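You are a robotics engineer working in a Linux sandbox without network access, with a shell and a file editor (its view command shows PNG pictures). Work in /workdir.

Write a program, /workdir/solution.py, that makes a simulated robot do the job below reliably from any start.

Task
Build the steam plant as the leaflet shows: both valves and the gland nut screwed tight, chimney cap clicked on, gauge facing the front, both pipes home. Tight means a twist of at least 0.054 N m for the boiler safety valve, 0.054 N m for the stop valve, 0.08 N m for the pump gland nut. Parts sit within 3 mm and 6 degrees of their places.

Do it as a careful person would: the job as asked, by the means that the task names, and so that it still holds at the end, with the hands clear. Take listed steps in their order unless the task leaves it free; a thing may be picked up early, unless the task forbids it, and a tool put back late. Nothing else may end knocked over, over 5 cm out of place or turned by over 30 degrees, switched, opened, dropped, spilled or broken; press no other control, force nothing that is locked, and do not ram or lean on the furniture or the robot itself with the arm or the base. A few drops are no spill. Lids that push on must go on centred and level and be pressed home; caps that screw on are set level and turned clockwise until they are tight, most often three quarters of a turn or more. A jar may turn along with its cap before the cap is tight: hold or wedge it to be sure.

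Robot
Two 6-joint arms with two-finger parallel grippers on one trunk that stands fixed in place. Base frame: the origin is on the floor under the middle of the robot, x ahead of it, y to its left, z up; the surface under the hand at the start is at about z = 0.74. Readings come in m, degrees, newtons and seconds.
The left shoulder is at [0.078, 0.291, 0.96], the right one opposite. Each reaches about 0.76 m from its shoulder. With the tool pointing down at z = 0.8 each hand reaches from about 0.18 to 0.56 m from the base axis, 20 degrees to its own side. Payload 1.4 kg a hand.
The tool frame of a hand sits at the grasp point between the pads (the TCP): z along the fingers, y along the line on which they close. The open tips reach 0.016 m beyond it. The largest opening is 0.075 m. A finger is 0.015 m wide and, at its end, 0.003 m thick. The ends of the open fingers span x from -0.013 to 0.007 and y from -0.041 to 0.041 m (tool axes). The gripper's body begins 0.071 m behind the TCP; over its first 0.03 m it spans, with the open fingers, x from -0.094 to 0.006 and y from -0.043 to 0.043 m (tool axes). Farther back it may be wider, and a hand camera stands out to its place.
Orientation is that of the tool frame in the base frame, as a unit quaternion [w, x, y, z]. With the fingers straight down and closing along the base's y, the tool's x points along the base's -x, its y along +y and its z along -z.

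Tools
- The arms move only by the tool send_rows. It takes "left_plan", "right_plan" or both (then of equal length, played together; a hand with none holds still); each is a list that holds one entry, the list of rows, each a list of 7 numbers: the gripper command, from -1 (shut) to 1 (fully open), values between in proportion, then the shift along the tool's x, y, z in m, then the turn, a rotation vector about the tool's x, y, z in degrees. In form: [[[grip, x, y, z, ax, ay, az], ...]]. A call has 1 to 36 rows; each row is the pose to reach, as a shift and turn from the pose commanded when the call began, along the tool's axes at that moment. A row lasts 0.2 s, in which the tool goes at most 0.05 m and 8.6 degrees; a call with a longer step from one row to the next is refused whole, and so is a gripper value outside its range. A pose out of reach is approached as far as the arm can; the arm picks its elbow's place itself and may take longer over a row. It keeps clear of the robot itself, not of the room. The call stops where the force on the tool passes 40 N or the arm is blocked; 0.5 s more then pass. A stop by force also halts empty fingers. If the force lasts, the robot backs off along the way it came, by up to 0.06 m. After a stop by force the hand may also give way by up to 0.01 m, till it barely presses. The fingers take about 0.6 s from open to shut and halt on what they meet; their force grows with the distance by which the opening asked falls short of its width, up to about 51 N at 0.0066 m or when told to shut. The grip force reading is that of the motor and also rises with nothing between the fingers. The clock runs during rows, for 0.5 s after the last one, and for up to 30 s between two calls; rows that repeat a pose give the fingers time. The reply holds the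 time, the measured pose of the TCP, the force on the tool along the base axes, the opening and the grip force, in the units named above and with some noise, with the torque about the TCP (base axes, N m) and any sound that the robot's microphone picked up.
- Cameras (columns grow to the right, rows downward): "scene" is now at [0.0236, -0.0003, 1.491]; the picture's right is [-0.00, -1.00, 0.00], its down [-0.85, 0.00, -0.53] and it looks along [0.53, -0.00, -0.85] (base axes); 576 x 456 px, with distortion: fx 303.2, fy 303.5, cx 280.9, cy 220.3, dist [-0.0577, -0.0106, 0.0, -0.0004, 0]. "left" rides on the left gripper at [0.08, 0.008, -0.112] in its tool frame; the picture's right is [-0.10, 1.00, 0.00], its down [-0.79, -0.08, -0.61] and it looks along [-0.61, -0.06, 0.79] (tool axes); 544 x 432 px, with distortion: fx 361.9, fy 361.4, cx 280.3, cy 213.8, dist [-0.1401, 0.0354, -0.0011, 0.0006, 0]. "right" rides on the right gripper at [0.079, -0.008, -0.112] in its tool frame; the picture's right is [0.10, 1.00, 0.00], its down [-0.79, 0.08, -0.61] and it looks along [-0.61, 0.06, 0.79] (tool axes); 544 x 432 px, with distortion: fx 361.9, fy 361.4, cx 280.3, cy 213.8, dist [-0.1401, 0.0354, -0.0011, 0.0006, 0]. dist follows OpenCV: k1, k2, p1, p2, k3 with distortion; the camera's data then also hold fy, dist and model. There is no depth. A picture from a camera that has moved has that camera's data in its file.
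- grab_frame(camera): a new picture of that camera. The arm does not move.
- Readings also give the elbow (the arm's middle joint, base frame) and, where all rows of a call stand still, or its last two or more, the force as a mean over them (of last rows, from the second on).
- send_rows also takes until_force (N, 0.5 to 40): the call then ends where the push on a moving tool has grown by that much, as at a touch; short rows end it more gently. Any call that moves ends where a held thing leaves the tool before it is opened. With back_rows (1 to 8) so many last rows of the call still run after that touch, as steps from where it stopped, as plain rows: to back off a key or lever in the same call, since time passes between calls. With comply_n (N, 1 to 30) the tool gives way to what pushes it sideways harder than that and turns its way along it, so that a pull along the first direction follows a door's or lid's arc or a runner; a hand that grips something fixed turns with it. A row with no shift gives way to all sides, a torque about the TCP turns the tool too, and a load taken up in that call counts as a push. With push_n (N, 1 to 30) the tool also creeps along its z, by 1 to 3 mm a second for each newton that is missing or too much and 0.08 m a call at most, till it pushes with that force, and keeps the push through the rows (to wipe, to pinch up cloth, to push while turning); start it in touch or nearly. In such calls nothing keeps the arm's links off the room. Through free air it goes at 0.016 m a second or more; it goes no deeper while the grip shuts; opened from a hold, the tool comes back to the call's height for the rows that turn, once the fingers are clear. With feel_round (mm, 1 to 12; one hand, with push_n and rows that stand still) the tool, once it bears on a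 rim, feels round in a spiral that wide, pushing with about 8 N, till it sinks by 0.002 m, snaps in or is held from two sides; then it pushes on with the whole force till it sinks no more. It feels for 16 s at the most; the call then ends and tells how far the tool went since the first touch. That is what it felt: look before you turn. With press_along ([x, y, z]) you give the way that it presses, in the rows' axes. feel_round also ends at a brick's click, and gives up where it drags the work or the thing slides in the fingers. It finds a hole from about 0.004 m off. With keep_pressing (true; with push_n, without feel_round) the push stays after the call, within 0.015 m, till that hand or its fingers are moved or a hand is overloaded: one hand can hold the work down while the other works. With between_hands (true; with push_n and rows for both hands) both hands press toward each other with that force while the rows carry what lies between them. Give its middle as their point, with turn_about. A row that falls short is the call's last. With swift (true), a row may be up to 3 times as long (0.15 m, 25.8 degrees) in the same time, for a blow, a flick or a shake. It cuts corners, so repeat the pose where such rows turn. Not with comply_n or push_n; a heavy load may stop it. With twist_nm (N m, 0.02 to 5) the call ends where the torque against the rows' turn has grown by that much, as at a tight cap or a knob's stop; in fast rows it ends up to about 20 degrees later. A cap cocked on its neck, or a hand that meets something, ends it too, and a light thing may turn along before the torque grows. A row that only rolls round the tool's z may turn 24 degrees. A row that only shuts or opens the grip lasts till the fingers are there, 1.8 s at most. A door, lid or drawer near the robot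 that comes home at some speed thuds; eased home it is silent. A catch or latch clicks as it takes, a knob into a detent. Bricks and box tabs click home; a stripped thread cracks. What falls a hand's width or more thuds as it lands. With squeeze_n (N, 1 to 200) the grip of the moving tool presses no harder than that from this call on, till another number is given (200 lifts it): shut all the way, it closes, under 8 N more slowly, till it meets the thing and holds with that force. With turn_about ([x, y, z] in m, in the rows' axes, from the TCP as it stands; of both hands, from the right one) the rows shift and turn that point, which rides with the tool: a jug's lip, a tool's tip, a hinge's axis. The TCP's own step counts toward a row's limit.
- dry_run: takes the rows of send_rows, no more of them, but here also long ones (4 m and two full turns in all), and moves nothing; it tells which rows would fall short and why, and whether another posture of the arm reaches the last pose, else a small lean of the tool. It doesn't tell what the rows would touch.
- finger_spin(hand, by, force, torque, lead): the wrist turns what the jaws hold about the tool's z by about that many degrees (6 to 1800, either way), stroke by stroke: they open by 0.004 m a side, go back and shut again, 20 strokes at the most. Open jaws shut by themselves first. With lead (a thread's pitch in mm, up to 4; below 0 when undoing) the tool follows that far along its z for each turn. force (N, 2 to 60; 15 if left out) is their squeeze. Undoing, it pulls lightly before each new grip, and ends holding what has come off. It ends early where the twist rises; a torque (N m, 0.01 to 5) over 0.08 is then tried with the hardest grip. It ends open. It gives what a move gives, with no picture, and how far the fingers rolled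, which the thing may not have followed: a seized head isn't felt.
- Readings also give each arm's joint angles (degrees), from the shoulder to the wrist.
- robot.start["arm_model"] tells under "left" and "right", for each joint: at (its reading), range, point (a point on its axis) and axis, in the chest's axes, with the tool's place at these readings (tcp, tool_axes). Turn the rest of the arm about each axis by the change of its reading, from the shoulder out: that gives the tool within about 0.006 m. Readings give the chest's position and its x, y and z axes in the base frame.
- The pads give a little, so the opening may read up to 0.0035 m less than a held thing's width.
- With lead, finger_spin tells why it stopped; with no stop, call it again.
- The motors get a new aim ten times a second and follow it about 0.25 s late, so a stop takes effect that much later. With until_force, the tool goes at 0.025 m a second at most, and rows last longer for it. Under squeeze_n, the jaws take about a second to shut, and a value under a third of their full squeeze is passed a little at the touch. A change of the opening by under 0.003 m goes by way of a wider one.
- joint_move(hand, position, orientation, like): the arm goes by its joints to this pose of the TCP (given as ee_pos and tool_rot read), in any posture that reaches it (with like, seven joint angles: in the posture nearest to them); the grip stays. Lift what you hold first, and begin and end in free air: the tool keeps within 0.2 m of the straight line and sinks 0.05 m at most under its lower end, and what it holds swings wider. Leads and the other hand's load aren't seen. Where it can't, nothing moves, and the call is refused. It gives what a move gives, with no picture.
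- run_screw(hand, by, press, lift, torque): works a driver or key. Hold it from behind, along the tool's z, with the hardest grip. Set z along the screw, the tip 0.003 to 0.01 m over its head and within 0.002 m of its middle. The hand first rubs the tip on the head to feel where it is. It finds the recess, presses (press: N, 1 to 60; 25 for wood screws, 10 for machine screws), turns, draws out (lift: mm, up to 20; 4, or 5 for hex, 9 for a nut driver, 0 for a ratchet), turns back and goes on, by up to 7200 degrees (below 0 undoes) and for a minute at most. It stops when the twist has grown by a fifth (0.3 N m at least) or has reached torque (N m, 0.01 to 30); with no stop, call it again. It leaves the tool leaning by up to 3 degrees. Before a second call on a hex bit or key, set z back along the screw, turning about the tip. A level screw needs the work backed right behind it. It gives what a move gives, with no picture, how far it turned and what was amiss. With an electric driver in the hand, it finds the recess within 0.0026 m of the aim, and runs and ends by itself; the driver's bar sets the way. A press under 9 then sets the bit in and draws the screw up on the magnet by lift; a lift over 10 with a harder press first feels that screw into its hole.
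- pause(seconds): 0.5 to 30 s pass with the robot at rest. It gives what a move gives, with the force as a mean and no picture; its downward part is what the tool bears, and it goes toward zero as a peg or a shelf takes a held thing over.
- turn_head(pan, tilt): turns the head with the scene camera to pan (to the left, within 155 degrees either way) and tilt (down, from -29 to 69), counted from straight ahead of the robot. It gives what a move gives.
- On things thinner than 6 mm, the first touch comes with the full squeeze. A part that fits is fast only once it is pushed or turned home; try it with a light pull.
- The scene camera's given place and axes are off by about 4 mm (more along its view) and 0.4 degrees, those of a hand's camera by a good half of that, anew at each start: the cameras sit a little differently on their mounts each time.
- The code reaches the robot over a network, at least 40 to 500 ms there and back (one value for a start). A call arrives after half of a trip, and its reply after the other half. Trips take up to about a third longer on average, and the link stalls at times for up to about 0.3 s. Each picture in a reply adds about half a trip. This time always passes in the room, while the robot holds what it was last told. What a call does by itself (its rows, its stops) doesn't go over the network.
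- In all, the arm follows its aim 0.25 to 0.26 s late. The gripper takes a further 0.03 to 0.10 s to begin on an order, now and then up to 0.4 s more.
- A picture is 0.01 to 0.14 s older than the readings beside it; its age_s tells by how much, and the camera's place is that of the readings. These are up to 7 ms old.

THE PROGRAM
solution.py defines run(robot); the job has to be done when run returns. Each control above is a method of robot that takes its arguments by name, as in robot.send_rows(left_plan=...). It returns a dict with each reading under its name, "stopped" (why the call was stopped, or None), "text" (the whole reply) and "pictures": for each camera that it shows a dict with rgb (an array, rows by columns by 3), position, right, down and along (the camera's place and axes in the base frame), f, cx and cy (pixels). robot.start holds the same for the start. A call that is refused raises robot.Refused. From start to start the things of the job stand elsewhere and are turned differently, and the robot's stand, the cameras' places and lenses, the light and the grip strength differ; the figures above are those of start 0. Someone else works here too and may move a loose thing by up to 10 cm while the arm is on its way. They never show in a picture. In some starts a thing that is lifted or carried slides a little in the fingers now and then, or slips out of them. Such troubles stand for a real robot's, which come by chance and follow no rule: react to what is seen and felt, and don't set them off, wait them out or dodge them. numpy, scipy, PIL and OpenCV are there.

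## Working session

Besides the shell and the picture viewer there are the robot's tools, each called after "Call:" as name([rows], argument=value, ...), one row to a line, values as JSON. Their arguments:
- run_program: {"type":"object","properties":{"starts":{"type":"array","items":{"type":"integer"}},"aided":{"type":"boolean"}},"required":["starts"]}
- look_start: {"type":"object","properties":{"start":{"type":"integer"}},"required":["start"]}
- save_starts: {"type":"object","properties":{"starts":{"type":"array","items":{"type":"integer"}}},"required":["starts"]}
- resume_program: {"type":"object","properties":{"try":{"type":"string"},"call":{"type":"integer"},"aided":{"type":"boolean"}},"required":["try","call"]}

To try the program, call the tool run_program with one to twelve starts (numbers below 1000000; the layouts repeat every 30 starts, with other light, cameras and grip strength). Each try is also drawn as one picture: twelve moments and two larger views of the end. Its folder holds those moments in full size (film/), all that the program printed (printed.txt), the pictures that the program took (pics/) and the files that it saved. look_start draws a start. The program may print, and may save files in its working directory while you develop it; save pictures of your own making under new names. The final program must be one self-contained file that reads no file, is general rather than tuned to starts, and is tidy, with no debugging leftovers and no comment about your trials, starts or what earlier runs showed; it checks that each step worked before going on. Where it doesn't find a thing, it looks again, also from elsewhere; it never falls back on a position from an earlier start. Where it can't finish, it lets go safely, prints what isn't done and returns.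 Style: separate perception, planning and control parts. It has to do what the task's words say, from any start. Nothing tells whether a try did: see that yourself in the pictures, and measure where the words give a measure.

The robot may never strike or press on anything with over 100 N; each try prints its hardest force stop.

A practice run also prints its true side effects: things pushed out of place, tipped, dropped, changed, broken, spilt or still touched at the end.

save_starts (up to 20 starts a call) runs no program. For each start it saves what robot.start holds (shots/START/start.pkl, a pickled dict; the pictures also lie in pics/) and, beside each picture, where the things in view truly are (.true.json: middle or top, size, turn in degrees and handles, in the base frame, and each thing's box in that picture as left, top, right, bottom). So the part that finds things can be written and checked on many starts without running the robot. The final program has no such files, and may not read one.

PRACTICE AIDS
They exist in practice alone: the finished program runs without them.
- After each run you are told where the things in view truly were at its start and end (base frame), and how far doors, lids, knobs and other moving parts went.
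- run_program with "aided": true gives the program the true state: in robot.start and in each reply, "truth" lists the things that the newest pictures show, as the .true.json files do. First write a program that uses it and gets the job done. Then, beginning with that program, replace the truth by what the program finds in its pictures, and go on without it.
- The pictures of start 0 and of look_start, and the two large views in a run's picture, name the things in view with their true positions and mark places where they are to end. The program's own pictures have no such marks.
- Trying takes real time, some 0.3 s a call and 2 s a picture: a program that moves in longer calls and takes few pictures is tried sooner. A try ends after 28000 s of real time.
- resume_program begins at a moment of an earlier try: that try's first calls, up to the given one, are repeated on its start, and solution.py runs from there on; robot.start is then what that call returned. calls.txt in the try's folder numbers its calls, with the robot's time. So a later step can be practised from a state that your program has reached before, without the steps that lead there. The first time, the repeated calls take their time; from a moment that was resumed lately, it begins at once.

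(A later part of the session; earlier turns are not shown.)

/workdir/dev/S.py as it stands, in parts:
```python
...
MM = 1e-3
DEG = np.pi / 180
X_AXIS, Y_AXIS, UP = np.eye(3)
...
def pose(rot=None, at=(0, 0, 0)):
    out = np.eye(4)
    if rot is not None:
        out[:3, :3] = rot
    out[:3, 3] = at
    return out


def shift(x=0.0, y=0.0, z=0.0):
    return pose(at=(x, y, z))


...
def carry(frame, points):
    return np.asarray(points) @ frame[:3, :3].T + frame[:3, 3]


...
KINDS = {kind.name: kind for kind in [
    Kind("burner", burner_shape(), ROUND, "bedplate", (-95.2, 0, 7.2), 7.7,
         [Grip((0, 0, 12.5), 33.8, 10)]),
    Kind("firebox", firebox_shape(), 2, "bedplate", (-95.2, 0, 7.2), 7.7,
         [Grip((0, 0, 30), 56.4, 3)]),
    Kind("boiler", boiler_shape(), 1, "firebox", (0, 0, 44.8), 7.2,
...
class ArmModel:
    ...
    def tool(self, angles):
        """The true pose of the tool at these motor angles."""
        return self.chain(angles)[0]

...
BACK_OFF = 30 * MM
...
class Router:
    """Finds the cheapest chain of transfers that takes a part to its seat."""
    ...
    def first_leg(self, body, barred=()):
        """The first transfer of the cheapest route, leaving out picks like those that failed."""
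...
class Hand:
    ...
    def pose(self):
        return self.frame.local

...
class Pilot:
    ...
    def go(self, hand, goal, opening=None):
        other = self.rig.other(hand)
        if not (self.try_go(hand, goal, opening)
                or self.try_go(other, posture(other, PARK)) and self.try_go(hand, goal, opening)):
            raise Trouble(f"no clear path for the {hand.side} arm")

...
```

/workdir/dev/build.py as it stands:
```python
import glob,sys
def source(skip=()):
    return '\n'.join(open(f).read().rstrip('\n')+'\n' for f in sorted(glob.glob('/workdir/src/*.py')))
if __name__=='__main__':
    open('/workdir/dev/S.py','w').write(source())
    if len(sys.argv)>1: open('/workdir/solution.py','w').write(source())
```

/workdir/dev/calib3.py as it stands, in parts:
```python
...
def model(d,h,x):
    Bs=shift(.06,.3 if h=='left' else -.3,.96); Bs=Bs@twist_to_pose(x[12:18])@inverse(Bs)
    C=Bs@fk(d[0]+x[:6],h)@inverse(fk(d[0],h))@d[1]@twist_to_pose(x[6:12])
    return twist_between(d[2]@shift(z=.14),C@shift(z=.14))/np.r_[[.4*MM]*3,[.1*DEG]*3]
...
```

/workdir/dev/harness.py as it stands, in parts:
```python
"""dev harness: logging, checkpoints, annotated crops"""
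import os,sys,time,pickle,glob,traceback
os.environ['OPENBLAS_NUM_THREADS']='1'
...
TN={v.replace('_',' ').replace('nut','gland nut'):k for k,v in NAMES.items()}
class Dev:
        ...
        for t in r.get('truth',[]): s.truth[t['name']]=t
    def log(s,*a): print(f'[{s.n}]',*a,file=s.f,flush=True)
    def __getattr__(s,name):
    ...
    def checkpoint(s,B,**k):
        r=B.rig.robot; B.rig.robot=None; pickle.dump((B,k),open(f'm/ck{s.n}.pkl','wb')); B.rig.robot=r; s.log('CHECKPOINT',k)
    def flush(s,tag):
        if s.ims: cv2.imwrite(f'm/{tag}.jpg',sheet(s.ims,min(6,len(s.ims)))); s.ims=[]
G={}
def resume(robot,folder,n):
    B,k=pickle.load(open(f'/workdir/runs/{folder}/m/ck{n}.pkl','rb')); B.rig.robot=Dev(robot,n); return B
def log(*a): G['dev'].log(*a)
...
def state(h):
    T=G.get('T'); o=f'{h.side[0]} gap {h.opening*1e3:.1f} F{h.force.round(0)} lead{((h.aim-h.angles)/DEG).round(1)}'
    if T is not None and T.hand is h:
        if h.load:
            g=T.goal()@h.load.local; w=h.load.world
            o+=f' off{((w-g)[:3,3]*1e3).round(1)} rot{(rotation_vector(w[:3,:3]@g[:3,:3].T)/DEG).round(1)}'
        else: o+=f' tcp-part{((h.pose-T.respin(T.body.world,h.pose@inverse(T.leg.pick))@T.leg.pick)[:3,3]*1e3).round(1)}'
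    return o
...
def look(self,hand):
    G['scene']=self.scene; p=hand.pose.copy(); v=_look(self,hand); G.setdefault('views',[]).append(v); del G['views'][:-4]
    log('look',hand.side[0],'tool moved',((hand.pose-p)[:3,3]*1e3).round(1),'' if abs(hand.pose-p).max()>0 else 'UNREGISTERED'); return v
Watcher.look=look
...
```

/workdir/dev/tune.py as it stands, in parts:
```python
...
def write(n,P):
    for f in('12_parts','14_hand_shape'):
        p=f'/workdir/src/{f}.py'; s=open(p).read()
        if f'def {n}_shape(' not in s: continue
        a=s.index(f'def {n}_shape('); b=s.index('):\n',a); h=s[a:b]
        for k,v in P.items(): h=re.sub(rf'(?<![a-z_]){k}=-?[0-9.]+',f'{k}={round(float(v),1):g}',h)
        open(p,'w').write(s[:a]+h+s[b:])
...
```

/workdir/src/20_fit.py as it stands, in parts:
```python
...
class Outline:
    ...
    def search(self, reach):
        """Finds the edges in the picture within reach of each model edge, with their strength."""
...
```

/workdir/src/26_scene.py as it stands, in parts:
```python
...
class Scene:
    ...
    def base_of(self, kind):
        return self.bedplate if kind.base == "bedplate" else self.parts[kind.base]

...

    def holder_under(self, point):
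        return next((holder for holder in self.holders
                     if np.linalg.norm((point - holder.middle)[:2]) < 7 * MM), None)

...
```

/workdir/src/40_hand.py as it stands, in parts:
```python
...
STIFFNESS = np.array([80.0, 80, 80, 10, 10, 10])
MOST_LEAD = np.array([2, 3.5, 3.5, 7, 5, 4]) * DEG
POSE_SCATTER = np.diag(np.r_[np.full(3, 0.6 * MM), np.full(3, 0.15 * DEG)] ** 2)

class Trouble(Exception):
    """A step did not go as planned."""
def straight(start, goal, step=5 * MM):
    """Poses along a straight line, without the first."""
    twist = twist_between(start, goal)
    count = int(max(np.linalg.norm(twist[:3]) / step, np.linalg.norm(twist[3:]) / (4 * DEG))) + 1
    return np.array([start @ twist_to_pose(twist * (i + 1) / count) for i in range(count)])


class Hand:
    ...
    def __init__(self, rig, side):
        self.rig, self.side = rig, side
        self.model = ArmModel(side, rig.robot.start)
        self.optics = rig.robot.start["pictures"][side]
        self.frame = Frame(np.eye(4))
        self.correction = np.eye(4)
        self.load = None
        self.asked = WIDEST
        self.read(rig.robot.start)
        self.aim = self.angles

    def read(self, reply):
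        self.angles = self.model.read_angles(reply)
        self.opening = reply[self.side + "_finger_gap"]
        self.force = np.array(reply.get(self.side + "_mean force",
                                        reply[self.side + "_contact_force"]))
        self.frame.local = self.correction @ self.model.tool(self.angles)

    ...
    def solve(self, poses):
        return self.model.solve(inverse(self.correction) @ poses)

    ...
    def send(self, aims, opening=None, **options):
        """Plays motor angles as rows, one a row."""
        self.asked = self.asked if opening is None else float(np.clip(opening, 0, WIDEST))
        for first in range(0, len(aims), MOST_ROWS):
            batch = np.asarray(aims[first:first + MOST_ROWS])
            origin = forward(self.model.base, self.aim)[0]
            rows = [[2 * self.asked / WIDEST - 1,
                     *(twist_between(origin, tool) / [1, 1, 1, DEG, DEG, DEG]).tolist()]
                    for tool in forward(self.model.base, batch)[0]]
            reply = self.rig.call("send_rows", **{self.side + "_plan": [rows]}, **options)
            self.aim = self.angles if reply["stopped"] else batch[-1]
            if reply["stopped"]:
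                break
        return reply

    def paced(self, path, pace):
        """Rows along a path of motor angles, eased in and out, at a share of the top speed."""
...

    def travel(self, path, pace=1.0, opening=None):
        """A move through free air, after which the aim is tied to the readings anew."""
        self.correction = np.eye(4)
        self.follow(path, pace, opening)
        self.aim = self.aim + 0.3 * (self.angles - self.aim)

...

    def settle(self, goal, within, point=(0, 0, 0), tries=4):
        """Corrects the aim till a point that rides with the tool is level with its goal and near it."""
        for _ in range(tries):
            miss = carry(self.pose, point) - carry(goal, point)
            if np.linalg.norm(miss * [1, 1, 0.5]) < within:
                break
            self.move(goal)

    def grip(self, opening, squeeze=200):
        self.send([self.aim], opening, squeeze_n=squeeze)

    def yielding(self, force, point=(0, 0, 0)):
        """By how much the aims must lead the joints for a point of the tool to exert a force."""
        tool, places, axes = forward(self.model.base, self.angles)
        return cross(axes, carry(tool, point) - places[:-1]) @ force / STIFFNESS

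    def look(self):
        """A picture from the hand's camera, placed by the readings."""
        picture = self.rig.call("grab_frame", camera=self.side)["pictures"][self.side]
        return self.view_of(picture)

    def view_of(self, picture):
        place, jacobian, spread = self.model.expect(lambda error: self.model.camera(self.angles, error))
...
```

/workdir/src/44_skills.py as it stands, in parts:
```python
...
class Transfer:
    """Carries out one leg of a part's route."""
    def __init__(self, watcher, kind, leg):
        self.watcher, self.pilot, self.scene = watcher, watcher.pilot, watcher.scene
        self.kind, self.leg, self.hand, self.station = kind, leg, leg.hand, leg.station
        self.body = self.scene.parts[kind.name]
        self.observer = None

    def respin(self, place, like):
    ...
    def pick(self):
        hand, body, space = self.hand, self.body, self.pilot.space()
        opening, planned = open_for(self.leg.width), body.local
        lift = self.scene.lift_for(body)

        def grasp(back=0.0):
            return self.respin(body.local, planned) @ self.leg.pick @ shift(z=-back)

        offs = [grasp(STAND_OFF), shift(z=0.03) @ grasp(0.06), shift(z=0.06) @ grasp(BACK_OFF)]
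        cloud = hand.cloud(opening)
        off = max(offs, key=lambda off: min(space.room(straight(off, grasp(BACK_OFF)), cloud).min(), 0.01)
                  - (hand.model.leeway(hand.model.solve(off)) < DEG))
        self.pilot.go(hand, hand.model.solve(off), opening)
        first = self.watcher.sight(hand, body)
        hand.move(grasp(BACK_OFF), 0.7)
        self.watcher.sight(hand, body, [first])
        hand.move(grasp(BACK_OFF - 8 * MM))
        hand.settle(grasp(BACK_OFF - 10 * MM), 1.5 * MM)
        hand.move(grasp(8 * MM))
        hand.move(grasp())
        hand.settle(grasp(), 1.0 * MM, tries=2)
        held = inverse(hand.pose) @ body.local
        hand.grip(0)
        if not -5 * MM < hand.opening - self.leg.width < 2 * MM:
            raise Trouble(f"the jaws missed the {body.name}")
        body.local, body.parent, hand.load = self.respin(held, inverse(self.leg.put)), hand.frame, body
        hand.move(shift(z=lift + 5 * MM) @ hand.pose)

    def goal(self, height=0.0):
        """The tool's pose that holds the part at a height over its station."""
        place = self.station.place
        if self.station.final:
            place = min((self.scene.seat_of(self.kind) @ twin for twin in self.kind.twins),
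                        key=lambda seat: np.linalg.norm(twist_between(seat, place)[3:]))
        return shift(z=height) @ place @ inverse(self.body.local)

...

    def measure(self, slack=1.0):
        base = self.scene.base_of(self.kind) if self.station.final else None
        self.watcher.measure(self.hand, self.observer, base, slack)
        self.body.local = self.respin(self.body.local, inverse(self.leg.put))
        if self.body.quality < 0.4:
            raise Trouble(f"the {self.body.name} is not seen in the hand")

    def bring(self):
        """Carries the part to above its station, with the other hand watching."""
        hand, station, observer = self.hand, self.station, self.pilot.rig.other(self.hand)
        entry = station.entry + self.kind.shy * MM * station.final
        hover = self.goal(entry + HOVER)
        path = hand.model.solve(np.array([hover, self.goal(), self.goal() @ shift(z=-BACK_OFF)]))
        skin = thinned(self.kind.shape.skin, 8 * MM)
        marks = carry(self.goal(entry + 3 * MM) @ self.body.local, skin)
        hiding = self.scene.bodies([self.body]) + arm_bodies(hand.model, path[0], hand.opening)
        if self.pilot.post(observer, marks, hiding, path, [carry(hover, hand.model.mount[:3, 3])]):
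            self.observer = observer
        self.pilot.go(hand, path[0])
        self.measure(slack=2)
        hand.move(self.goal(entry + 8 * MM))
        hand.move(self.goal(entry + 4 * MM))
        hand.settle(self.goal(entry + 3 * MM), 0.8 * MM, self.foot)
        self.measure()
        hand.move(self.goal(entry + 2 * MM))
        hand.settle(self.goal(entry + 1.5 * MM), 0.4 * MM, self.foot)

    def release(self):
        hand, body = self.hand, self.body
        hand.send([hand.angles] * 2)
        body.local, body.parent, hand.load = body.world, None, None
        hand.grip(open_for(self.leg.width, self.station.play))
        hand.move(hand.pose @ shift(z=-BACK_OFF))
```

View /tmp/a.png

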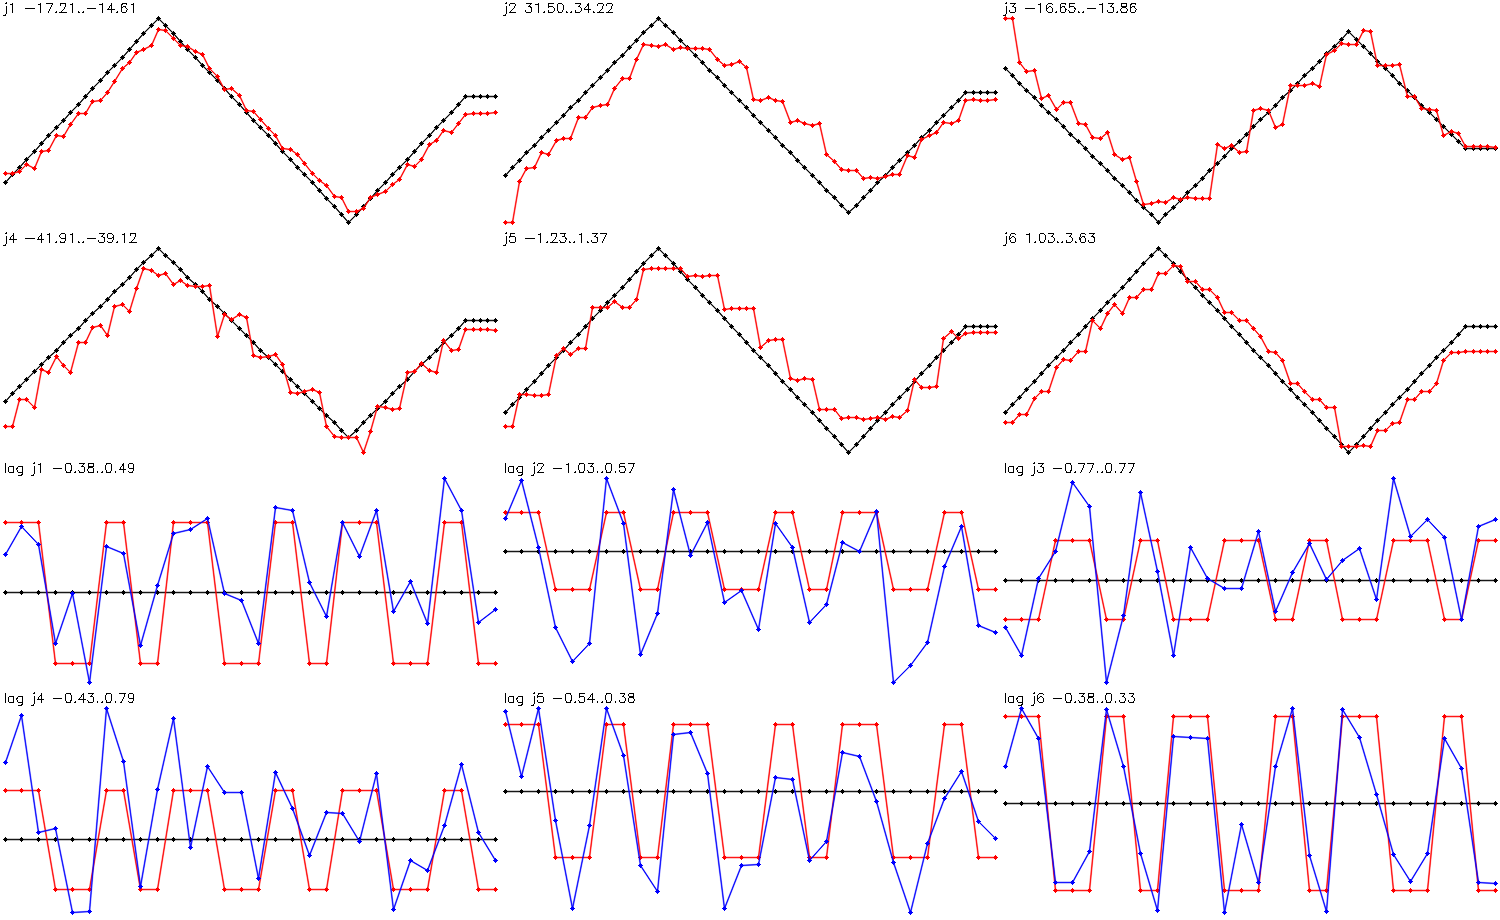

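```bash
cd /workdir; cat > dev/ed.py <<'E'
import re
def sub(f,a,b,n=1):
    f='/workdir/src/'+f if not f.startswith('/') else f
    s=open(f).read(); assert a in s,(f,a); open(f,'w').write(s.replace(a,b,n))
def method(f,name,new,cls=None):
    """replace (or, with an empty text, delete) a method or function"""
    f='/workdir/src/'+f; s=open(f).read(); k=s.index('class '+cls) if cls else 0
    m=re.compile(r'^( *)def %s\('%name,re.M).search(s,k); ind=len(m.group(1)); i=m.start()
    if s[:i].rstrip('\n').split('\n')[-1].strip().startswith('@'): i=s.rindex('\n',0,i-1)+1
    e=re.compile(r'\n\n+(?= {0,%d}\S)'%ind).search(s,m.end()); j=e.start() if e else len(s.rstrip('\n'))
    new=new.strip('\n')
    s=s[:i]+new+s[j:] if new else s[:i].rstrip('\n')+s[j:]
    open(f,'w').write(s)
E
cd dev; python3 - <<'E'
from ed import *
sub('40_hand.py','MOST_LEAD = np.array([2, 3.5, 3.5, 7, 5, 4]) * DEG\n','FRICTION = np.array([0.17, 0.4, 0.28, 0.2, 0.22, 0.22]) * DEG\nROWS_PER_CIRCLE = 7\n')
sub('40_hand.py','        self.aim = self.angles\n\n    def read','        self.aim, self.lead, self.lead_samples = self.angles, np.zeros(6), 0\n\n    def read')
method('40_hand.py','lead','')
sub('40_hand.py','''            self.aim = self.angles if reply["stopped"] else batch[-1]
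            if reply["stopped"]:
                break
''','''            self.aim = self.angles if reply["stopped"] or "out of reach" in reply["text"] else batch[-1]
            if reply["stopped"]:
                break
''')
method('40_hand.py','follow','''
    def follow(self, path, pace, opening=None):
        """Goes along motor angles through free air, aiming ahead by what load and friction hold back."""
        path = np.vstack([self.angles, path])
        drag = FRICTION * np.tanh((path[-1] - path[max(len(path) - 5, 0)]) / (0.3 * DEG))
        aims = np.clip(path[1:] + self.lead + drag, self.model.low - [0, 0, 8 * DEG, 0, 0, 0], self.model.high)
        reply = self.send(self.paced(aims, pace), opening)
        if reply["stopped"]:
            raise Trouble(f"the {self.side} arm was stopped: {reply['stopped']}")
        self.lead_samples = min(self.lead_samples + 1, 4)
        self.lead = self.lead + (self.aim - self.angles - drag - self.lead) / self.lead_samples
''')
method('40_hand.py','travel','''
    def travel(self, path, pace=1.0, opening=None):
        self.correction, self.lead_samples = np.eye(4), 0
        self.follow(path, pace, opening)
''')
method('40_hand.py','move','''
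    def move(self, goal, pace=0.4, opening=None):
        self.follow(self.solve(straight(self.pose, goal)), pace, opening)
''')
method('40_hand.py','settle','''
    def settle(self, goal, within, point=(0, 0, 0), tries=4):
        """Nudges the aim till a point that rides with the tool is near its goal."""
        for _ in range(tries):
            if np.linalg.norm((carry(self.pose, point) - carry(goal, point)) * [1, 1, 0.7]) < within:
                break
            self.send([self.aim + np.clip(self.solve(goal) - self.angles, -DEG, DEG)] * 2)

    def bear(self, poses, forces, point, radius=0.0):
        """Goes through poses, one a row, with a point of the tool bearing down while it circles."""
        phase = 2 * np.pi * np.arange(len(forces)) / ROWS_PER_CIRCLE
        radii = radius * np.minimum(np.arange(len(forces))[::-1] / 4, 1)
        circle = np.array([shift(r * np.cos(a), r * np.sin(a)) for r, a in zip(radii, phase)])
        aims = self.solve(circle @ poses) + self.lead + np.outer(forces, self.yielding(-UP, point))
        if self.send(aims)["stopped"]:
            raise Trouble(f"the {self.side} arm was stopped while pressing")

    def relax(self):
        """Takes all force off the tool."""
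        self.lead, self.lead_samples = np.zeros(6), 0
        self.send(self.paced([self.angles], 0.5))
''')
sub('44_skills.py','''        hand.move(grasp(BACK_OFF - 8 * MM))
        hand.settle(grasp(BACK_OFF - 10 * MM), 1.5 * MM)
        hand.move(grasp(8 * MM))
        hand.move(grasp())
        hand.settle(grasp(), 1.0 * MM, tries=2)
''','''        hand.move(grasp(BACK_OFF - 10 * MM))
        hand.settle(grasp(BACK_OFF - 10 * MM), 2.5 * MM)
        hand.move(grasp(7 * MM))
        hand.move(grasp())
        hand.settle(grasp(), 1.2 * MM)
''')
sub('44_skills.py','''        hand.move(shift(z=lift + 5 * MM) @ hand.pose)
''','''        hand.lead_samples = 0
        hand.move(shift(z=lift + 10 * MM) @ hand.pose)
''')
sub('44_skills.py','''        self.pilot.go(hand, path[0])
        self.measure(slack=2)
        hand.move(self.goal(entry + 8 * MM))
        hand.move(self.goal(entry + 4 * MM))
        hand.settle(self.goal(entry + 3 * MM), 0.8 * MM, self.foot)
        self.measure()
        hand.move(self.goal(entry + 2 * MM))
        hand.settle(self.goal(entry + 1.5 * MM), 0.4 * MM, self.foot)
''','''        self.pilot.go(hand, path[0])
        hand.move(self.goal(entry + 9 * MM))
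        self.measure(slack=2)

    @property
    def offset(self):
        """Where the part's foot is, counted from its station."""
        return carry(self.hand.pose, self.foot) - carry(self.goal(), self.foot)

    def engage(self):
        """Lowers the part onto the rim of its seat and stirs it there till it sinks in."""
        hand, entry = self.hand, self.entry
        centre = np.zeros(3)
        for attempt in range(8):
            if attempt % 4 == 0 or np.hypot(*self.offset[:2]) > 3.5 * MM:
                hand.move(self.goal(entry + 6 * MM))
                hand.move(self.goal(entry + 3 * MM))
                hand.settle(self.goal(entry + 2.5 * MM), 1.0 * MM, self.foot, tries=2)
                heights = np.linspace(self.offset[2], entry - 2.5 * MM, 5)
                hand.bear(np.array([self.goal(h) for h in heights]), np.linspace(0, 0.7, 5), self.foot)
            height = min(self.offset[2], entry)
            hand.bear(shift(*centre) @ self.goal(height), np.linspace(0, 3.5, 21), self.foot,
                      (2.5 + 0.5 * (attempt % 4)) * MM)
            self.measure(both=attempt % 2 == 1)
            if self.offset[2] < entry - 3 * MM and np.hypot(*self.offset[:2]) < 2 * MM:
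                return
            centre = np.clip(0.6 * centre - 0.7 * self.offset * [1, 1, 0], -3 * MM, 3 * MM)
        raise Trouble(f"the {self.body.name} does not go in")

    def press(self, force):
        """Slides the engaged part down and presses it onto its seat."""
        heights = np.linspace(self.offset[2], 0, int(abs(self.offset[2]) / (3 * MM)) + 4)
        poses = np.array([self.goal(h) for h in np.r_[heights, np.zeros(8)]])
        self.hand.bear(poses, np.r_[np.full(len(heights), 2.0), np.linspace(2, force, 6), force, force],
                       self.foot, 1.5 * MM)
''')
sub('44_skills.py','''    def measure(self, slack=1.0):''','''    def measure(self, slack=1.0, both=True):''')
sub('44_skills.py','self.hand, self.observer, base, slack)','self.hand, self.observer if both else None, base, slack if both else 0.4)')
sub('44_skills.py','''        entry = station.entry + self.kind.shy * MM * station.final
''','''        entry = self.entry
''')
sub('44_skills.py','''        self.observer = None
''','''        self.entry = kind.entry * MM if self.station.final else self.station.entry
        self.observer = None
''')
sub('44_skills.py','''        hand.send([hand.angles] * 2)
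''','''        hand.relax()
''')
sub('44_skills.py',"hand, station, observer = self.hand, self.station, self.pilot","hand, observer = self.hand, self.pilot")
sub('26_scene.py','''    def holder_under''','''    def attach(self, kind):
        """Notes that a part is on its seat."""
        body = self.parts[kind.name]
        body.parent, body.local = self.base_of(kind), kind.seat_pose
        self.seated.append(body)

    def holder_under''')
sub('/workdir/dev/harness.py',"lead{((h.aim-h.angles)/DEG).round(1)}'","'")
sub('/workdir/dev/harness.py',"log('look',hand.side[0],'tool moved',((hand.pose-p)[:3,3]*1e3).round(1),'' if abs(hand.pose-p).max()>0 else 'UNREGISTERED'); return v","G['looks']=G.get('looks','')+(f\" {hand.side[0]}{((hand.pose-p)[:3,3]*1e3).round(1)}\" if abs(hand.pose-p).max()>0 else ' UNREGISTERED'); return v")
sub('/workdir/dev/harness.py',"def log(s,*a): print(f'[{s.n}]',*a,file=s.f,flush=True)","def log(s,*a): print(re.sub(' +',' ',' '.join(map(str,(f'[{s.n}]',*a,G.pop('looks',''))))).replace('[ ','[').replace(' ]',']'),file=s.f,flush=True)")
sub('/workdir/dev/harness.py',"import os,sys,","import re,os,sys,")
E
python3 build.py; cd ..; cat > solution.py <<'E'
import sys; sys.path.insert(0,'/workdir/dev')
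from harness import *
@guarded
def run(robot):
    B=resume(robot,'012_start9',38); D=B.rig.robot; sc=B.scene
    for h in B.rig.hands: h.lead=np.zeros(6); h.lead_samples=0
    for name in ['burner','firebox','boiler','safety valve']:
        kind=KINDS[name]; leg=Router(sc,B.rig.hands,kind).first_leg(sc.parts[name]); T=Transfer(B.watcher,kind,leg); h=T.hand
        T.pick(); T.bring()
        if kind.torque: D.flush(name); D.checkpoint(B,at=name,T=T); return
        T.engage(); T.press(6); T.measure()
        T.release(); sc.attach(kind)
        log('truth',D.truth.get(TN[name]))
        D.flush(name); D.checkpoint(B,at=name)
E
sed -i "s/s.log('CHECKPOINT',k)/s.log('CHECKPOINT',k.get('at'))/; s/B.rig.robot=Dev(robot,n); return B/B.rig.robot=Dev(robot,n); G.update(k); G['scene']=B.scene; return B/" dev/harness.py
```

```text
(no output)
```

Call:
resume_program(try="012_start9", call=38, aided=true)

```text
start 9: the program ran to its end; ended at 201 s after 85 calls; force stops 0; side effects: none; picture: runs/014_start9/film.png
truly, at the start (base frame, m): gas burner middle [0.373, -0.049, 0.758], turned -176.0 degrees; firebox middle [0.291, 0.359, 0.775], turned -121.0 degrees; upright boiler middle [0.482, 0.337, 0.799], turned 88.0 degrees; tall chimney middle [0.54, 0.27, 0.786], turned -95.0 degrees; small boiler gauge middle [0.335, 0.135, 0.779], turned -90.0 degrees; feed pump middle [0.379, -0.414, 0.776], turned -129.0 degrees; pump ram middle [0.291, -0.006, 0.755], turned -52.0 degrees; copper feed tank middle [0.419, -0.211, 0.78], turned 3.0 degrees; water strainer middle [0.408, -0.339, 0.762], turned 23.0 degrees; feed tank lid middle [0.266, -0.226, 0.758], turned 49.0 degrees; wide copper pipe middle [0.335, 0.055, 0.782], turned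 -90.0 degrees; narrow copper pipe middle [0.335, -0.04, 0.776], turned -90.0 degrees; boiler safety valve middle [0.405, 0.27, 0.767], turned -90.0 degrees; stop valve middle [0.482, 0.251, 0.763], turned 37.0 degrees; copper chimney cap middle [0.335, 0.2, 0.757], turned -90.0 degrees; pump gland nut middle [0.346, -0.121, 0.757], turned 129.0 degrees
truly, at the end (base frame, m): firebox middle [0.47, 0.165, 0.783], turned -91.0 degrees; upright boiler middle [0.47, 0.156, 0.852], turned -91.0 degrees; tall chimney middle [0.54, 0.27, 0.786], turned -95.0 degrees; small boiler gauge middle [0.335, 0.135, 0.779], turned -90.0 degrees; feed pump middle [0.379, -0.414, 0.776], turned -129.0 degrees; pump ram middle [0.29, -0.005, 0.754], turned -54.0 degrees; copper feed tank middle [0.419, -0.211, 0.78], turned 3.0 degrees; water strainer middle [0.408, -0.339, 0.762], turned 23.0 degrees; feed tank lid middle [0.265, -0.226, 0.758], turned 49.0 degrees; wide copper pipe middle [0.335, 0.055, 0.782], turned -90.0 degrees; narrow copper pipe middle [0.335, -0.04, 0.776], turned -90.0 degrees; boiler safety valve middle [0.405, 0.27, 0.767], turned -90.0 degrees; stop valve middle [0.482, 0.251, 0.763], turned 37.0 degrees; copper chimney cap middle [0.335, 0.2, 0.757], turned -90.0 degrees; pump gland nut middle [0.346, -0.121, 0.757], turned 129.0 degrees; plant bedplate middle [0.47, 0.07, 0.756], turned -90.0 degrees
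Traceback (most recent call last):
  File "/workdir/dev/harness.py", line 78, in run
    try: f(robot)
         ~^^^^^^^
  File "solution.py", line 9, in run
    T.pick(); T.bring()
    ~~~~~~^^
  File "/workdir/dev/S.py", line 2338, in pick
    self.pilot.go(hand, hand.model.solve(off), opening)
    ~~~~~~~~~~~~~^^^^^^^^^^^^^^^^^^^^^^^^^^^^^^^^^^^^^^
  File "/workdir/dev/S.py", line 2221, in go
    raise Trouble(f"no clear path for the {hand.side} arm")
S.Trouble: no clear path for the left arm

calls 123 pics 24 sim 201s real 137s waiting 130s cpu 8s
```

```bash
cd /workdir/runs/014_start9; cut -c1-220 log.txt; head -3 calls.txt; tail -1 calls.txt
```

```text
[38] === LEG burner left final pick 1@-105 put 0@-5 width 34 
[39] 17 l gap 45.2 F[-0. -1. 1.] tcp-part[-0.1 2.4 92.9] 
[40] sight burner q 0.93 moved [-0.1 0.3 0.3] l[-0.4 0.5 -0.5]
[41] 4 l gap 45.2 F[-2. 2. 0.] tcp-part[0.9 1. 27.1] 
[42] sight burner q 0.89 moved [0.2 -0.2 -0.7] l[0.5 0.6 0.4]
[43] 2 l gap 45.2 F[2. -2. 1.] tcp-part[0. -0.2 18.] 
[44] 2 l gap 45.2 F[-1. 1. 1.] tcp-part[0.4 -0. 5.3] 
[45] 2 l gap 45.2 F[-1. -0. 0.] tcp-part[0.7 -0.1 0.4] 
[46] 1 l gap 32.6 F[1. -1. 1.] tcp-part[1. -0.4 0.4] 
[47] 3 l gap 32.6 F[-2. 2. -2.] off[-97.8 -213.4 12.3] rot[0. -0.2 0.4] 
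[48] 13 l gap 32.6 F[4. -2. -1.] off[1. -0. 24.7] rot[0.1 -0.2 0.] 
[49] 2 l gap 32.6 F[-4. 1. 0.] off[-1.3 0.4 14.] rot[0. 0.3 -0.] 
[50] measure burner q 0.86 in hand [0.4 0.2 -1.4] [-0.1 0.3 -0.] base [0. 0. 0. 0. 0. 0.] l gap 32.6 F[-4. 1. 0.] off[-1.7 0. 15.3] rot[0.1 0.4 -0.2] l[-0. -0.7 -0.]
[51] 2 l gap 32.6 F[2. -0. 0.] off[1.2 -1.7 15.2] rot[-0.1 -0.3 -0.3] 
[52] 2 l gap 32.6 F[-2. -0. 0.] off[-0.1 0.1 10.4] rot[0. -0. -0.2] 
[53] 5 l gap 32.6 F[-1. 1. -1.] off[1.8 -0.6 6.6] rot[-0.1 -0.4 -0.3] 
[54] 21 l gap 32.6 F[-1. 1. 1.] off[0.9 -0. 1.3] rot[-0.1 -0.3 0.1] 
[55] measure burner q 0.86 in hand [-0. 0. 0.1] [0. -0.2 0.] base [0. 0. 0. 0. 0. 0.] l gap 32.6 F[-1. 1. 1.] off[0.6 -0.2 1.2] rot[-0.2 -0.4 0.1] l[-0.4 -0.1 -0.]
[56] 12 l gap 32.6 F[-2. 0. 5.] off[0.8 -0.1 0.7] rot[-0.1 -0.2 0.1] 
[57] measure burner q 0.86 in hand [-0. -0. 0.] [-0. -0.1 0.] base [0. 0. 0. 0. 0. 0.] l gap 32.6 F[-2. 0. 5.] off[0.7 -0.2 1.2] rot[-0.2 -0.3 0.1] l[-0.2 -0.1 0.6]
[58] 2 l gap 32.6 F[1. -0. 0.] off[0.7 0. 2.2] rot[-0.3 -0.2 0.1] 
[59] 1 l gap 45.7 F[-1. 0. 0.] tcp-part[1. -0.4 -1.2] 
[60] 3 l gap 45.7 F[-1. -0. -1.] tcp-part[0.3 0.2 28.5] 
[60] truth {'name': 'gas burner', 'centre': [0.47, 0.165, 0.766], 'size': [0.034, 0.034, 0.018], 'yaw': -177.0, 'tilt': 0, 'foot_top_z': [0.757, 0.775]} 
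[60] CHECKPOINT burner 
[60] === LEG firebox left final pick 0@115 put 0@-5 width 56 
[61] 10 l gap 68.7 F[2. 0. -1.] tcp-part[2.1 -0. 91.2] 
[62] sight firebox q 0.74 moved [-0.2 -0.1 0.6] l[-1. 0.7 0.1]
[63] 4 l gap 68.7 F[1. -1. 0.] tcp-part[-1.6 1. 28.9] 
[64] sight firebox q 0.68 moved [-0.1 -0.1 -0.1] l[0.4 -1.1 0.2]
[65] 2 l gap 68.7 F[-0. -0. 0.] tcp-part[-0.9 -0. 19.1] 
[66] 2 l gap 68.7 F[0. -0. 1.] tcp-part[-0. -0.4 6.6] 
[67] 2 l gap 68.7 F[-0. -0. 0.] tcp-part[-0.2 0.4 -0.6] 
[68] 1 l gap 56.3 F[1. -0. 1.] tcp-part[-0.4 0. -1.2] 
[69] 3 l gap 56.3 F[-0. -1. -3.] off[-178.9 193.8 15.6] rot[-0.2 -0.8 -31.1] 
[70] 19 r gap 74.5 F[0. -0. 0.] 
[71] 14 l gap 56.3 F[-6. 2. -3.] off[-2.4 1.9 20.6] rot[0.5 0.4 0.] 
[72] 2 l gap 56.3 F[5. -2. -2.] off[1.2 2. 15.2] rot[0.1 -0. 0.2] 
[74] measure firebox q 0.70 in hand [-0. 0.5 -0.5] [-0.3 0.4 0.] base [0. 0. 0. 0. 0. 0.] l gap 56.3 F[5. -2. -2.] off[-0.3 2.4 13.7] rot[0.3 0.8 0.1] l[-1.1 -0.2 -1.7] r[0.8 -1.3 0.6]
[75] 2 l gap 56.3 F[1. 1. -3.] off[-1.4 -0.5 12.9] rot[0.1 0.2 -0.1] 
[76] 2 l gap 56.3 F[-3. 1. -2.] off[-0.8 -0.3 8.9] rot[0.1 -0. -0.1] 
[77] 2 l gap 56.3 F[-2. -0. -3.] off[0.6 0.3 12.2] rot[-0. -0. -0.] 
[78] 2 l gap 56.3 F[-0. -0. -2.] off[1. -0.1 11.7] rot[-0.1 -0.2 -0.] 
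[79] 5 l gap 56.3 F[5. -0. -2.] off[1.7 -1.2 7.9] rot[-0.1 -0.5 -0.2] 
[80] 21 l gap 56.3 F[-2. 0. -2.] off[-1.7 0. 1.] rot[0.1 0.2 -0.1] 
[81] measure firebox q 0.70 in hand [0.3 -0. -0.5] [-0.1 0.3 -0.1] base [0. 0. 0. 0. 0. 0.] l gap 56.3 F[-2. 0. -2.] off[-0.1 0.2 3.2] rot[-0. 0.2 0.] l[1.8 0.3 1.7]
[82] 13 l gap 56.3 F[3. -1. 4.] off[0.6 -0.1 0.6] rot[0. -0.2 -0.1] 
[84] measure firebox q 0.73 in hand [-0.1 -0. 0.2] [0. 0.2 0.] base [0. 0. 0. 0. 0. 0.] l gap 56.3 F[3. -1. 4.] off[0.1 0.2 0.9] rot[-0.1 0. 0.] l[-0.5 0.3 0.6] r[-0.6 0.4 0.1]
[85] 2 l gap 56.3 F[-2. 1. 1.] off[0. 0.7 1.3] rot[-0.2 0.1 0.1] 
[86] 1 l gap 68.3 F[-0. 0. 0.] tcp-part[-0.2 -0.3 -1.2] 
[87] 3 l gap 68.3 F[-0. 1. 0.] tcp-part[-0.4 0.7 28.5] 
[87] truth {'name': 'firebox', 'centre': [0.47, 0.165, 0.783], 'size': [0.057, 0.086, 0.052], 'yaw': -90.0, 'tilt': 0, 'foot_top_z': [0.757, 0.809]} 
[87] CHECKPOINT firebox 
[87] === LEG boiler left final pick 0@-65 put 0@-5 width 56 
[88] 15 l gap 68.3 F[4. 1. -0.] tcp-part[-1.2 0.2 89.8] 
[89] sight boiler q 0.68 moved [0.4 0.5 -0.2] l[-0.2 -0.4 -0.3]
[90] 4 l gap 68.3 F[0. -0. 1.] tcp-part[1.5 -0.3 30.3] 
[91] sight boiler q 0.59 moved [-0.2 -0.4 -0.1] l[0.1 0.1 0.8]
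[92] 2 l gap 68.3 F[-0. 0. 1.] tcp-part[1. -0.4 19.9] 
[93] 2 l gap 68.3 F[-2. -0. 1.] tcp-part[-0.2 -0.3 7.3] 
[94] 2 l gap 68.3 F[1. 0. 0.] tcp-part[0.6 -0.1 -0.8] 
[95] 1 l gap 54.1 F[1. 0. 2.] tcp-part[-0.1 -0.1 -0.9] 
[96] 3 l gap 54.1 F[-1. 0. -7.] off[1.1 165.7 -41.1] rot[3.8 -1.1 178.6] 
[97] 4 r gap 74.5 F[0. -0. -1.] 
[99] 39 l gap 54.1 F[3. -1. -5.] off[1.5 -3.5 22.3] rot[-1. -0.5 0.4] 
[100] 2 l gap 54.1 F[-1. 0. -4.] off[1.3 -2.7 16.7] rot[-0.2 -0.4 -0.1] 
[102] measure boiler q 0.68 in hand [1.7 -0.2 -1.5] [-0.2 0.1 0.] base [-0.2 0.2 0.3 -0.1 0.1 -0.] l gap 54.1 F[-1. 0. -4.] off[0.4 -0.7 17.] rot[-0.1 -0.5 0.1] l[0.2 0.7 -0.7] r[-0.1 0. -0.2]
[103] 2 l gap 54.1 F[-2. 0. -5.] off[-1.2 -0.2 12.7] rot[0.1 0.1 -0.1] 
[104] 2 l gap 54.1 F[1. -0. -4.] off[2.3 -1. 11.3] rot[-0.2 -0.5 -0.1] 
[105] 2 l gap 54.1 F[-2. 1. -4.] off[0.3 -0.3 8.8] rot[-0. -0. -0.1] 
[106] 5 l gap 54.1 F[2. -1. -1.] off[3.1 -1.7 7.8] rot[-0.2 -0.6 -0.3] 
[107] 21 l gap 54.1 F[-2. 0. -1.] off[2.4 -1.8 7.7] rot[-0.3 -0.7 -0.6] 
[108] measure boiler q 0.60 in hand [0.2 0. -0.4] [-0. -0.1 0.] base [-0.2 0.1 0.3 -0.1 -0. -0.1] l gap 54.1 F[-2. 0. -1.] off[2.7 -1.7 8.3] rot[-0.4 -0.9 -0.5] l[0.3 0.1 0.5]
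[109] 21 l gap 54.1 F[-2. 1. -0.] off[1. -1.2 7.7] rot[-0.2 -0.9 -0.4] 
[111] measure boiler q 0.67 in hand [-0.1 -0.1 0.3] [0.1 0.1 -0.] base [-0. 0.1 -0.2 0.1 -0. 0.] l gap 54.1 F[-2. 1. -0.] off[1.1 -1.2 7.4] rot[-0.1 -0.7 -0.5] l[0.1 0.1 0.] r[-0.1 0.3 0.6]
[112] 21 l gap 54.1 F[-3. 2. -2.] off[0.4 0.2 7.6] rot[-0.1 -0.5 -0.5] 
[113] measure boiler q 0.61 in hand [0.1 0.1 -0.3] [-0.1 -0.2 0.] base [-0.1 0. 0.1 -0.1 -0. 0.1] l gap 54.1 F[-3. 2. -2.] off[0.5 -0.9 7.7] rot[-0.1 -0.8 -0.8] l[-0.1 -1.1 -0.1]
[114] 21 l gap 54.1 F[-2. 1. -4.] off[0.3 -0.2 1.4] rot[-0. -0.3 -0.7] 
[116] measure boiler q 0.66 in hand [-0.1 -0.1 0.4] [0.1 0.2 0.] base [0.2 -0.2 -0.1 0.1 -0.1 -0.4] l gap 54.1 F[-2. 1. -4.] off[0.5 0.4 0.7] rot[0.2 0.1 -0.2] l[0.3 0.6 -0.2] r[-0. -0. 0.1]
[117] 12 l gap 54.1 F[2. -0. 3.] off[1. -0.7 -0.1] rot[0.1 -0.2 -0.3] 
[119] measure boiler q 0.66 in hand [0. 0. -0.] [-0. 0. -0.1] base [0.1 -0. -0.1 0.1 -0. -0.1] l gap 54.1 F[2. -0. 3.] off[0.6 0.4 0.7] rot[0.2 0. -0.1] l[-0.5 1. 0.9] r[-0.1 0. 0.]
[120] 2 l gap 54.1 F[2. -0. -1.] off[1. 2.1 1.1] rot[0.2 0. 0.2] 
[121] 1 l gap 68.0 F[-1. 0. -0.] tcp-part[0.5 -2.4 -2.3] 
[122] 3 l gap 68.0 F[1. -1. -0.] tcp-part[0. -1.6 26.4] 
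[122] truth {'name': 'upright boiler', 'centre': [0.47, 0.156, 0.852], 'size': [0.072, 0.086, 0.1], 'yaw': -91.0, 'tilt': 0, 'foot_top_z': [0.802, 0.902]} 
[122] CHECKPOINT boiler 
[122] === LEG safety valve left final pick 9@2 put 10@-31 width 16 
[123] 18 r gap 74.5 F[-0. 0. -2.] 
[123] Traceback (most recent call last):
 File "/workdir/dev/harness.py", line 78, in run
 try: f(robot)
 ~^^^^^^^
 File "solution.py", line 9, in run
 T.pick(); T.bring()
 ~~~~~~^^
 File "/workdir/dev/S.py", line 2338, in pick
 self.pilot.go(hand, hand.model.solve(off), opening)
 ~~~~~~~~~~~~~^^^^^^^^^^^^^^^^^^^^^^^^^^^^^^^^^^^^^^
 File "/workdir/dev/S.py", line 2221, in go
 raise Trouble(f"no clear path for the {hand.side} arm")
S.Trouble: no clear path for the left arm
 
1 2.7 s send_rows
2 5.8 s send_rows
3 7.1 s turn_head
123 200.6 s send_rows
```

```bash
cd /workdir; cat > solution.py <<'E'
import sys; sys.path.insert(0,'/workdir/dev')
from harness import *
@guarded
def run(robot):
    B=resume(robot,'014_start9',87); D=B.rig.robot; sc=B.scene
    name='boiler'
    kind=KINDS[name]; leg=Router(sc,B.rig.hands,kind).first_leg(sc.parts[name]); T=Transfer(B.watcher,kind,leg); h=T.hand
    T.pick(); T.bring(); D.checkpoint(B,at=name,T=T); e=T.entry
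    for off in ((2,0),(0,-2.5),(-2,1.5),(1.5,1.5),(-3,0)):
        c=shift(off[0]*MM,off[1]*MM)
        h.move(c@T.goal(e+8*MM)); h.move(c@T.goal(e+4*MM)); h.settle(c@T.goal(e+3*MM),.7*MM,T.foot); T.measure(both=False)
        t=D.sim
        r=h.send([h.aim]*2,push_n=4,feel_round=4,press_along=(-UP@h.pose[:3,:3]).tolist()); log('feel took',D.sim-t)
        h.aim=h.angles; T.measure(both=False)
        try: h.send([h.aim+np.array([0,-.5,0,0,0,0])*DEG]*3,until_force=30)
        except Trouble: pass
        h.lead_samples=0
        h.send(h.paced([h.solve(T.goal(e+10*MM))+h.lead],.4)); log('lead',(h.aim-h.angles)/DEG)
        h.move(T.goal(e+12*MM))
E
```

```text
(no output)
```

Call:
resume_program(try="014_start9", call=87)

```text
start 9: the program ran to its end; ended at 296 s after 71 calls; force stops 0; side effects: sp boiler is still touched; picture: runs/015_start9/film.png
truly, at the start (base frame, m): gas burner middle [0.373, -0.049, 0.758], turned -176.0 degrees; firebox middle [0.291, 0.359, 0.775], turned -121.0 degrees; upright boiler middle [0.482, 0.337, 0.799], turned 88.0 degrees; tall chimney middle [0.54, 0.27, 0.786], turned -95.0 degrees; small boiler gauge middle [0.335, 0.135, 0.779], turned -90.0 degrees; feed pump middle [0.379, -0.414, 0.776], turned -129.0 degrees; pump ram middle [0.291, -0.006, 0.755], turned -52.0 degrees; copper feed tank middle [0.419, -0.211, 0.78], turned 3.0 degrees; water strainer middle [0.408, -0.339, 0.762], turned 23.0 degrees; feed tank lid middle [0.266, -0.226, 0.758], turned 49.0 degrees; wide copper pipe middle [0.335, 0.055, 0.782], turned -90.0 degrees; narrow copper pipe middle [0.335, -0.04, 0.776], turned -90.0 degrees; boiler safety valve middle [0.405, 0.27, 0.767], turned -90.0 degrees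; stop valve middle [0.482, 0.251, 0.763], turned 37.0 degrees; copper chimney cap middle [0.335, 0.2, 0.757], turned -90.0 degrees; pump gland nut middle [0.346, -0.121, 0.757], turned 129.0 degrees
truly, at the end (base frame, m): gas burner middle [0.47, 0.165, 0.766], turned -177.0 degrees; firebox middle [0.47, 0.165, 0.783], turned -90.0 degrees; upright boiler middle [0.461, 0.155, 0.871], turned -90.0 degrees; tall chimney middle [0.54, 0.27, 0.786], turned -95.0 degrees; small boiler gauge middle [0.335, 0.135, 0.779], turned -90.0 degrees; feed pump middle [0.379, -0.414, 0.776], turned -129.0 degrees; pump ram middle [0.29, -0.005, 0.754], turned -54.0 degrees; copper feed tank middle [0.419, -0.211, 0.78], turned 3.0 degrees; water strainer middle [0.408, -0.339, 0.762], turned 23.0 degrees; feed tank lid middle [0.265, -0.226, 0.758], turned 49.0 degrees; wide copper pipe middle [0.335, 0.055, 0.782], turned -90.0 degrees; narrow copper pipe middle [0.335, -0.04, 0.776], turned -90.0 degrees; boiler safety valve middle [0.405, 0.27, 0.767], turned -90.0 degrees; stop valve middle [0.482, 0.251, 0.763], turned 37.0 degrees; copper chimney cap middle [0.335, 0.2, 0.757], turned -90.0 degrees; pump gland nut middle [0.346, -0.121, 0.757], turned 129.0 degrees
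calls 158 pics 14 sim 296s real 185s waiting 180s cpu 5s
```

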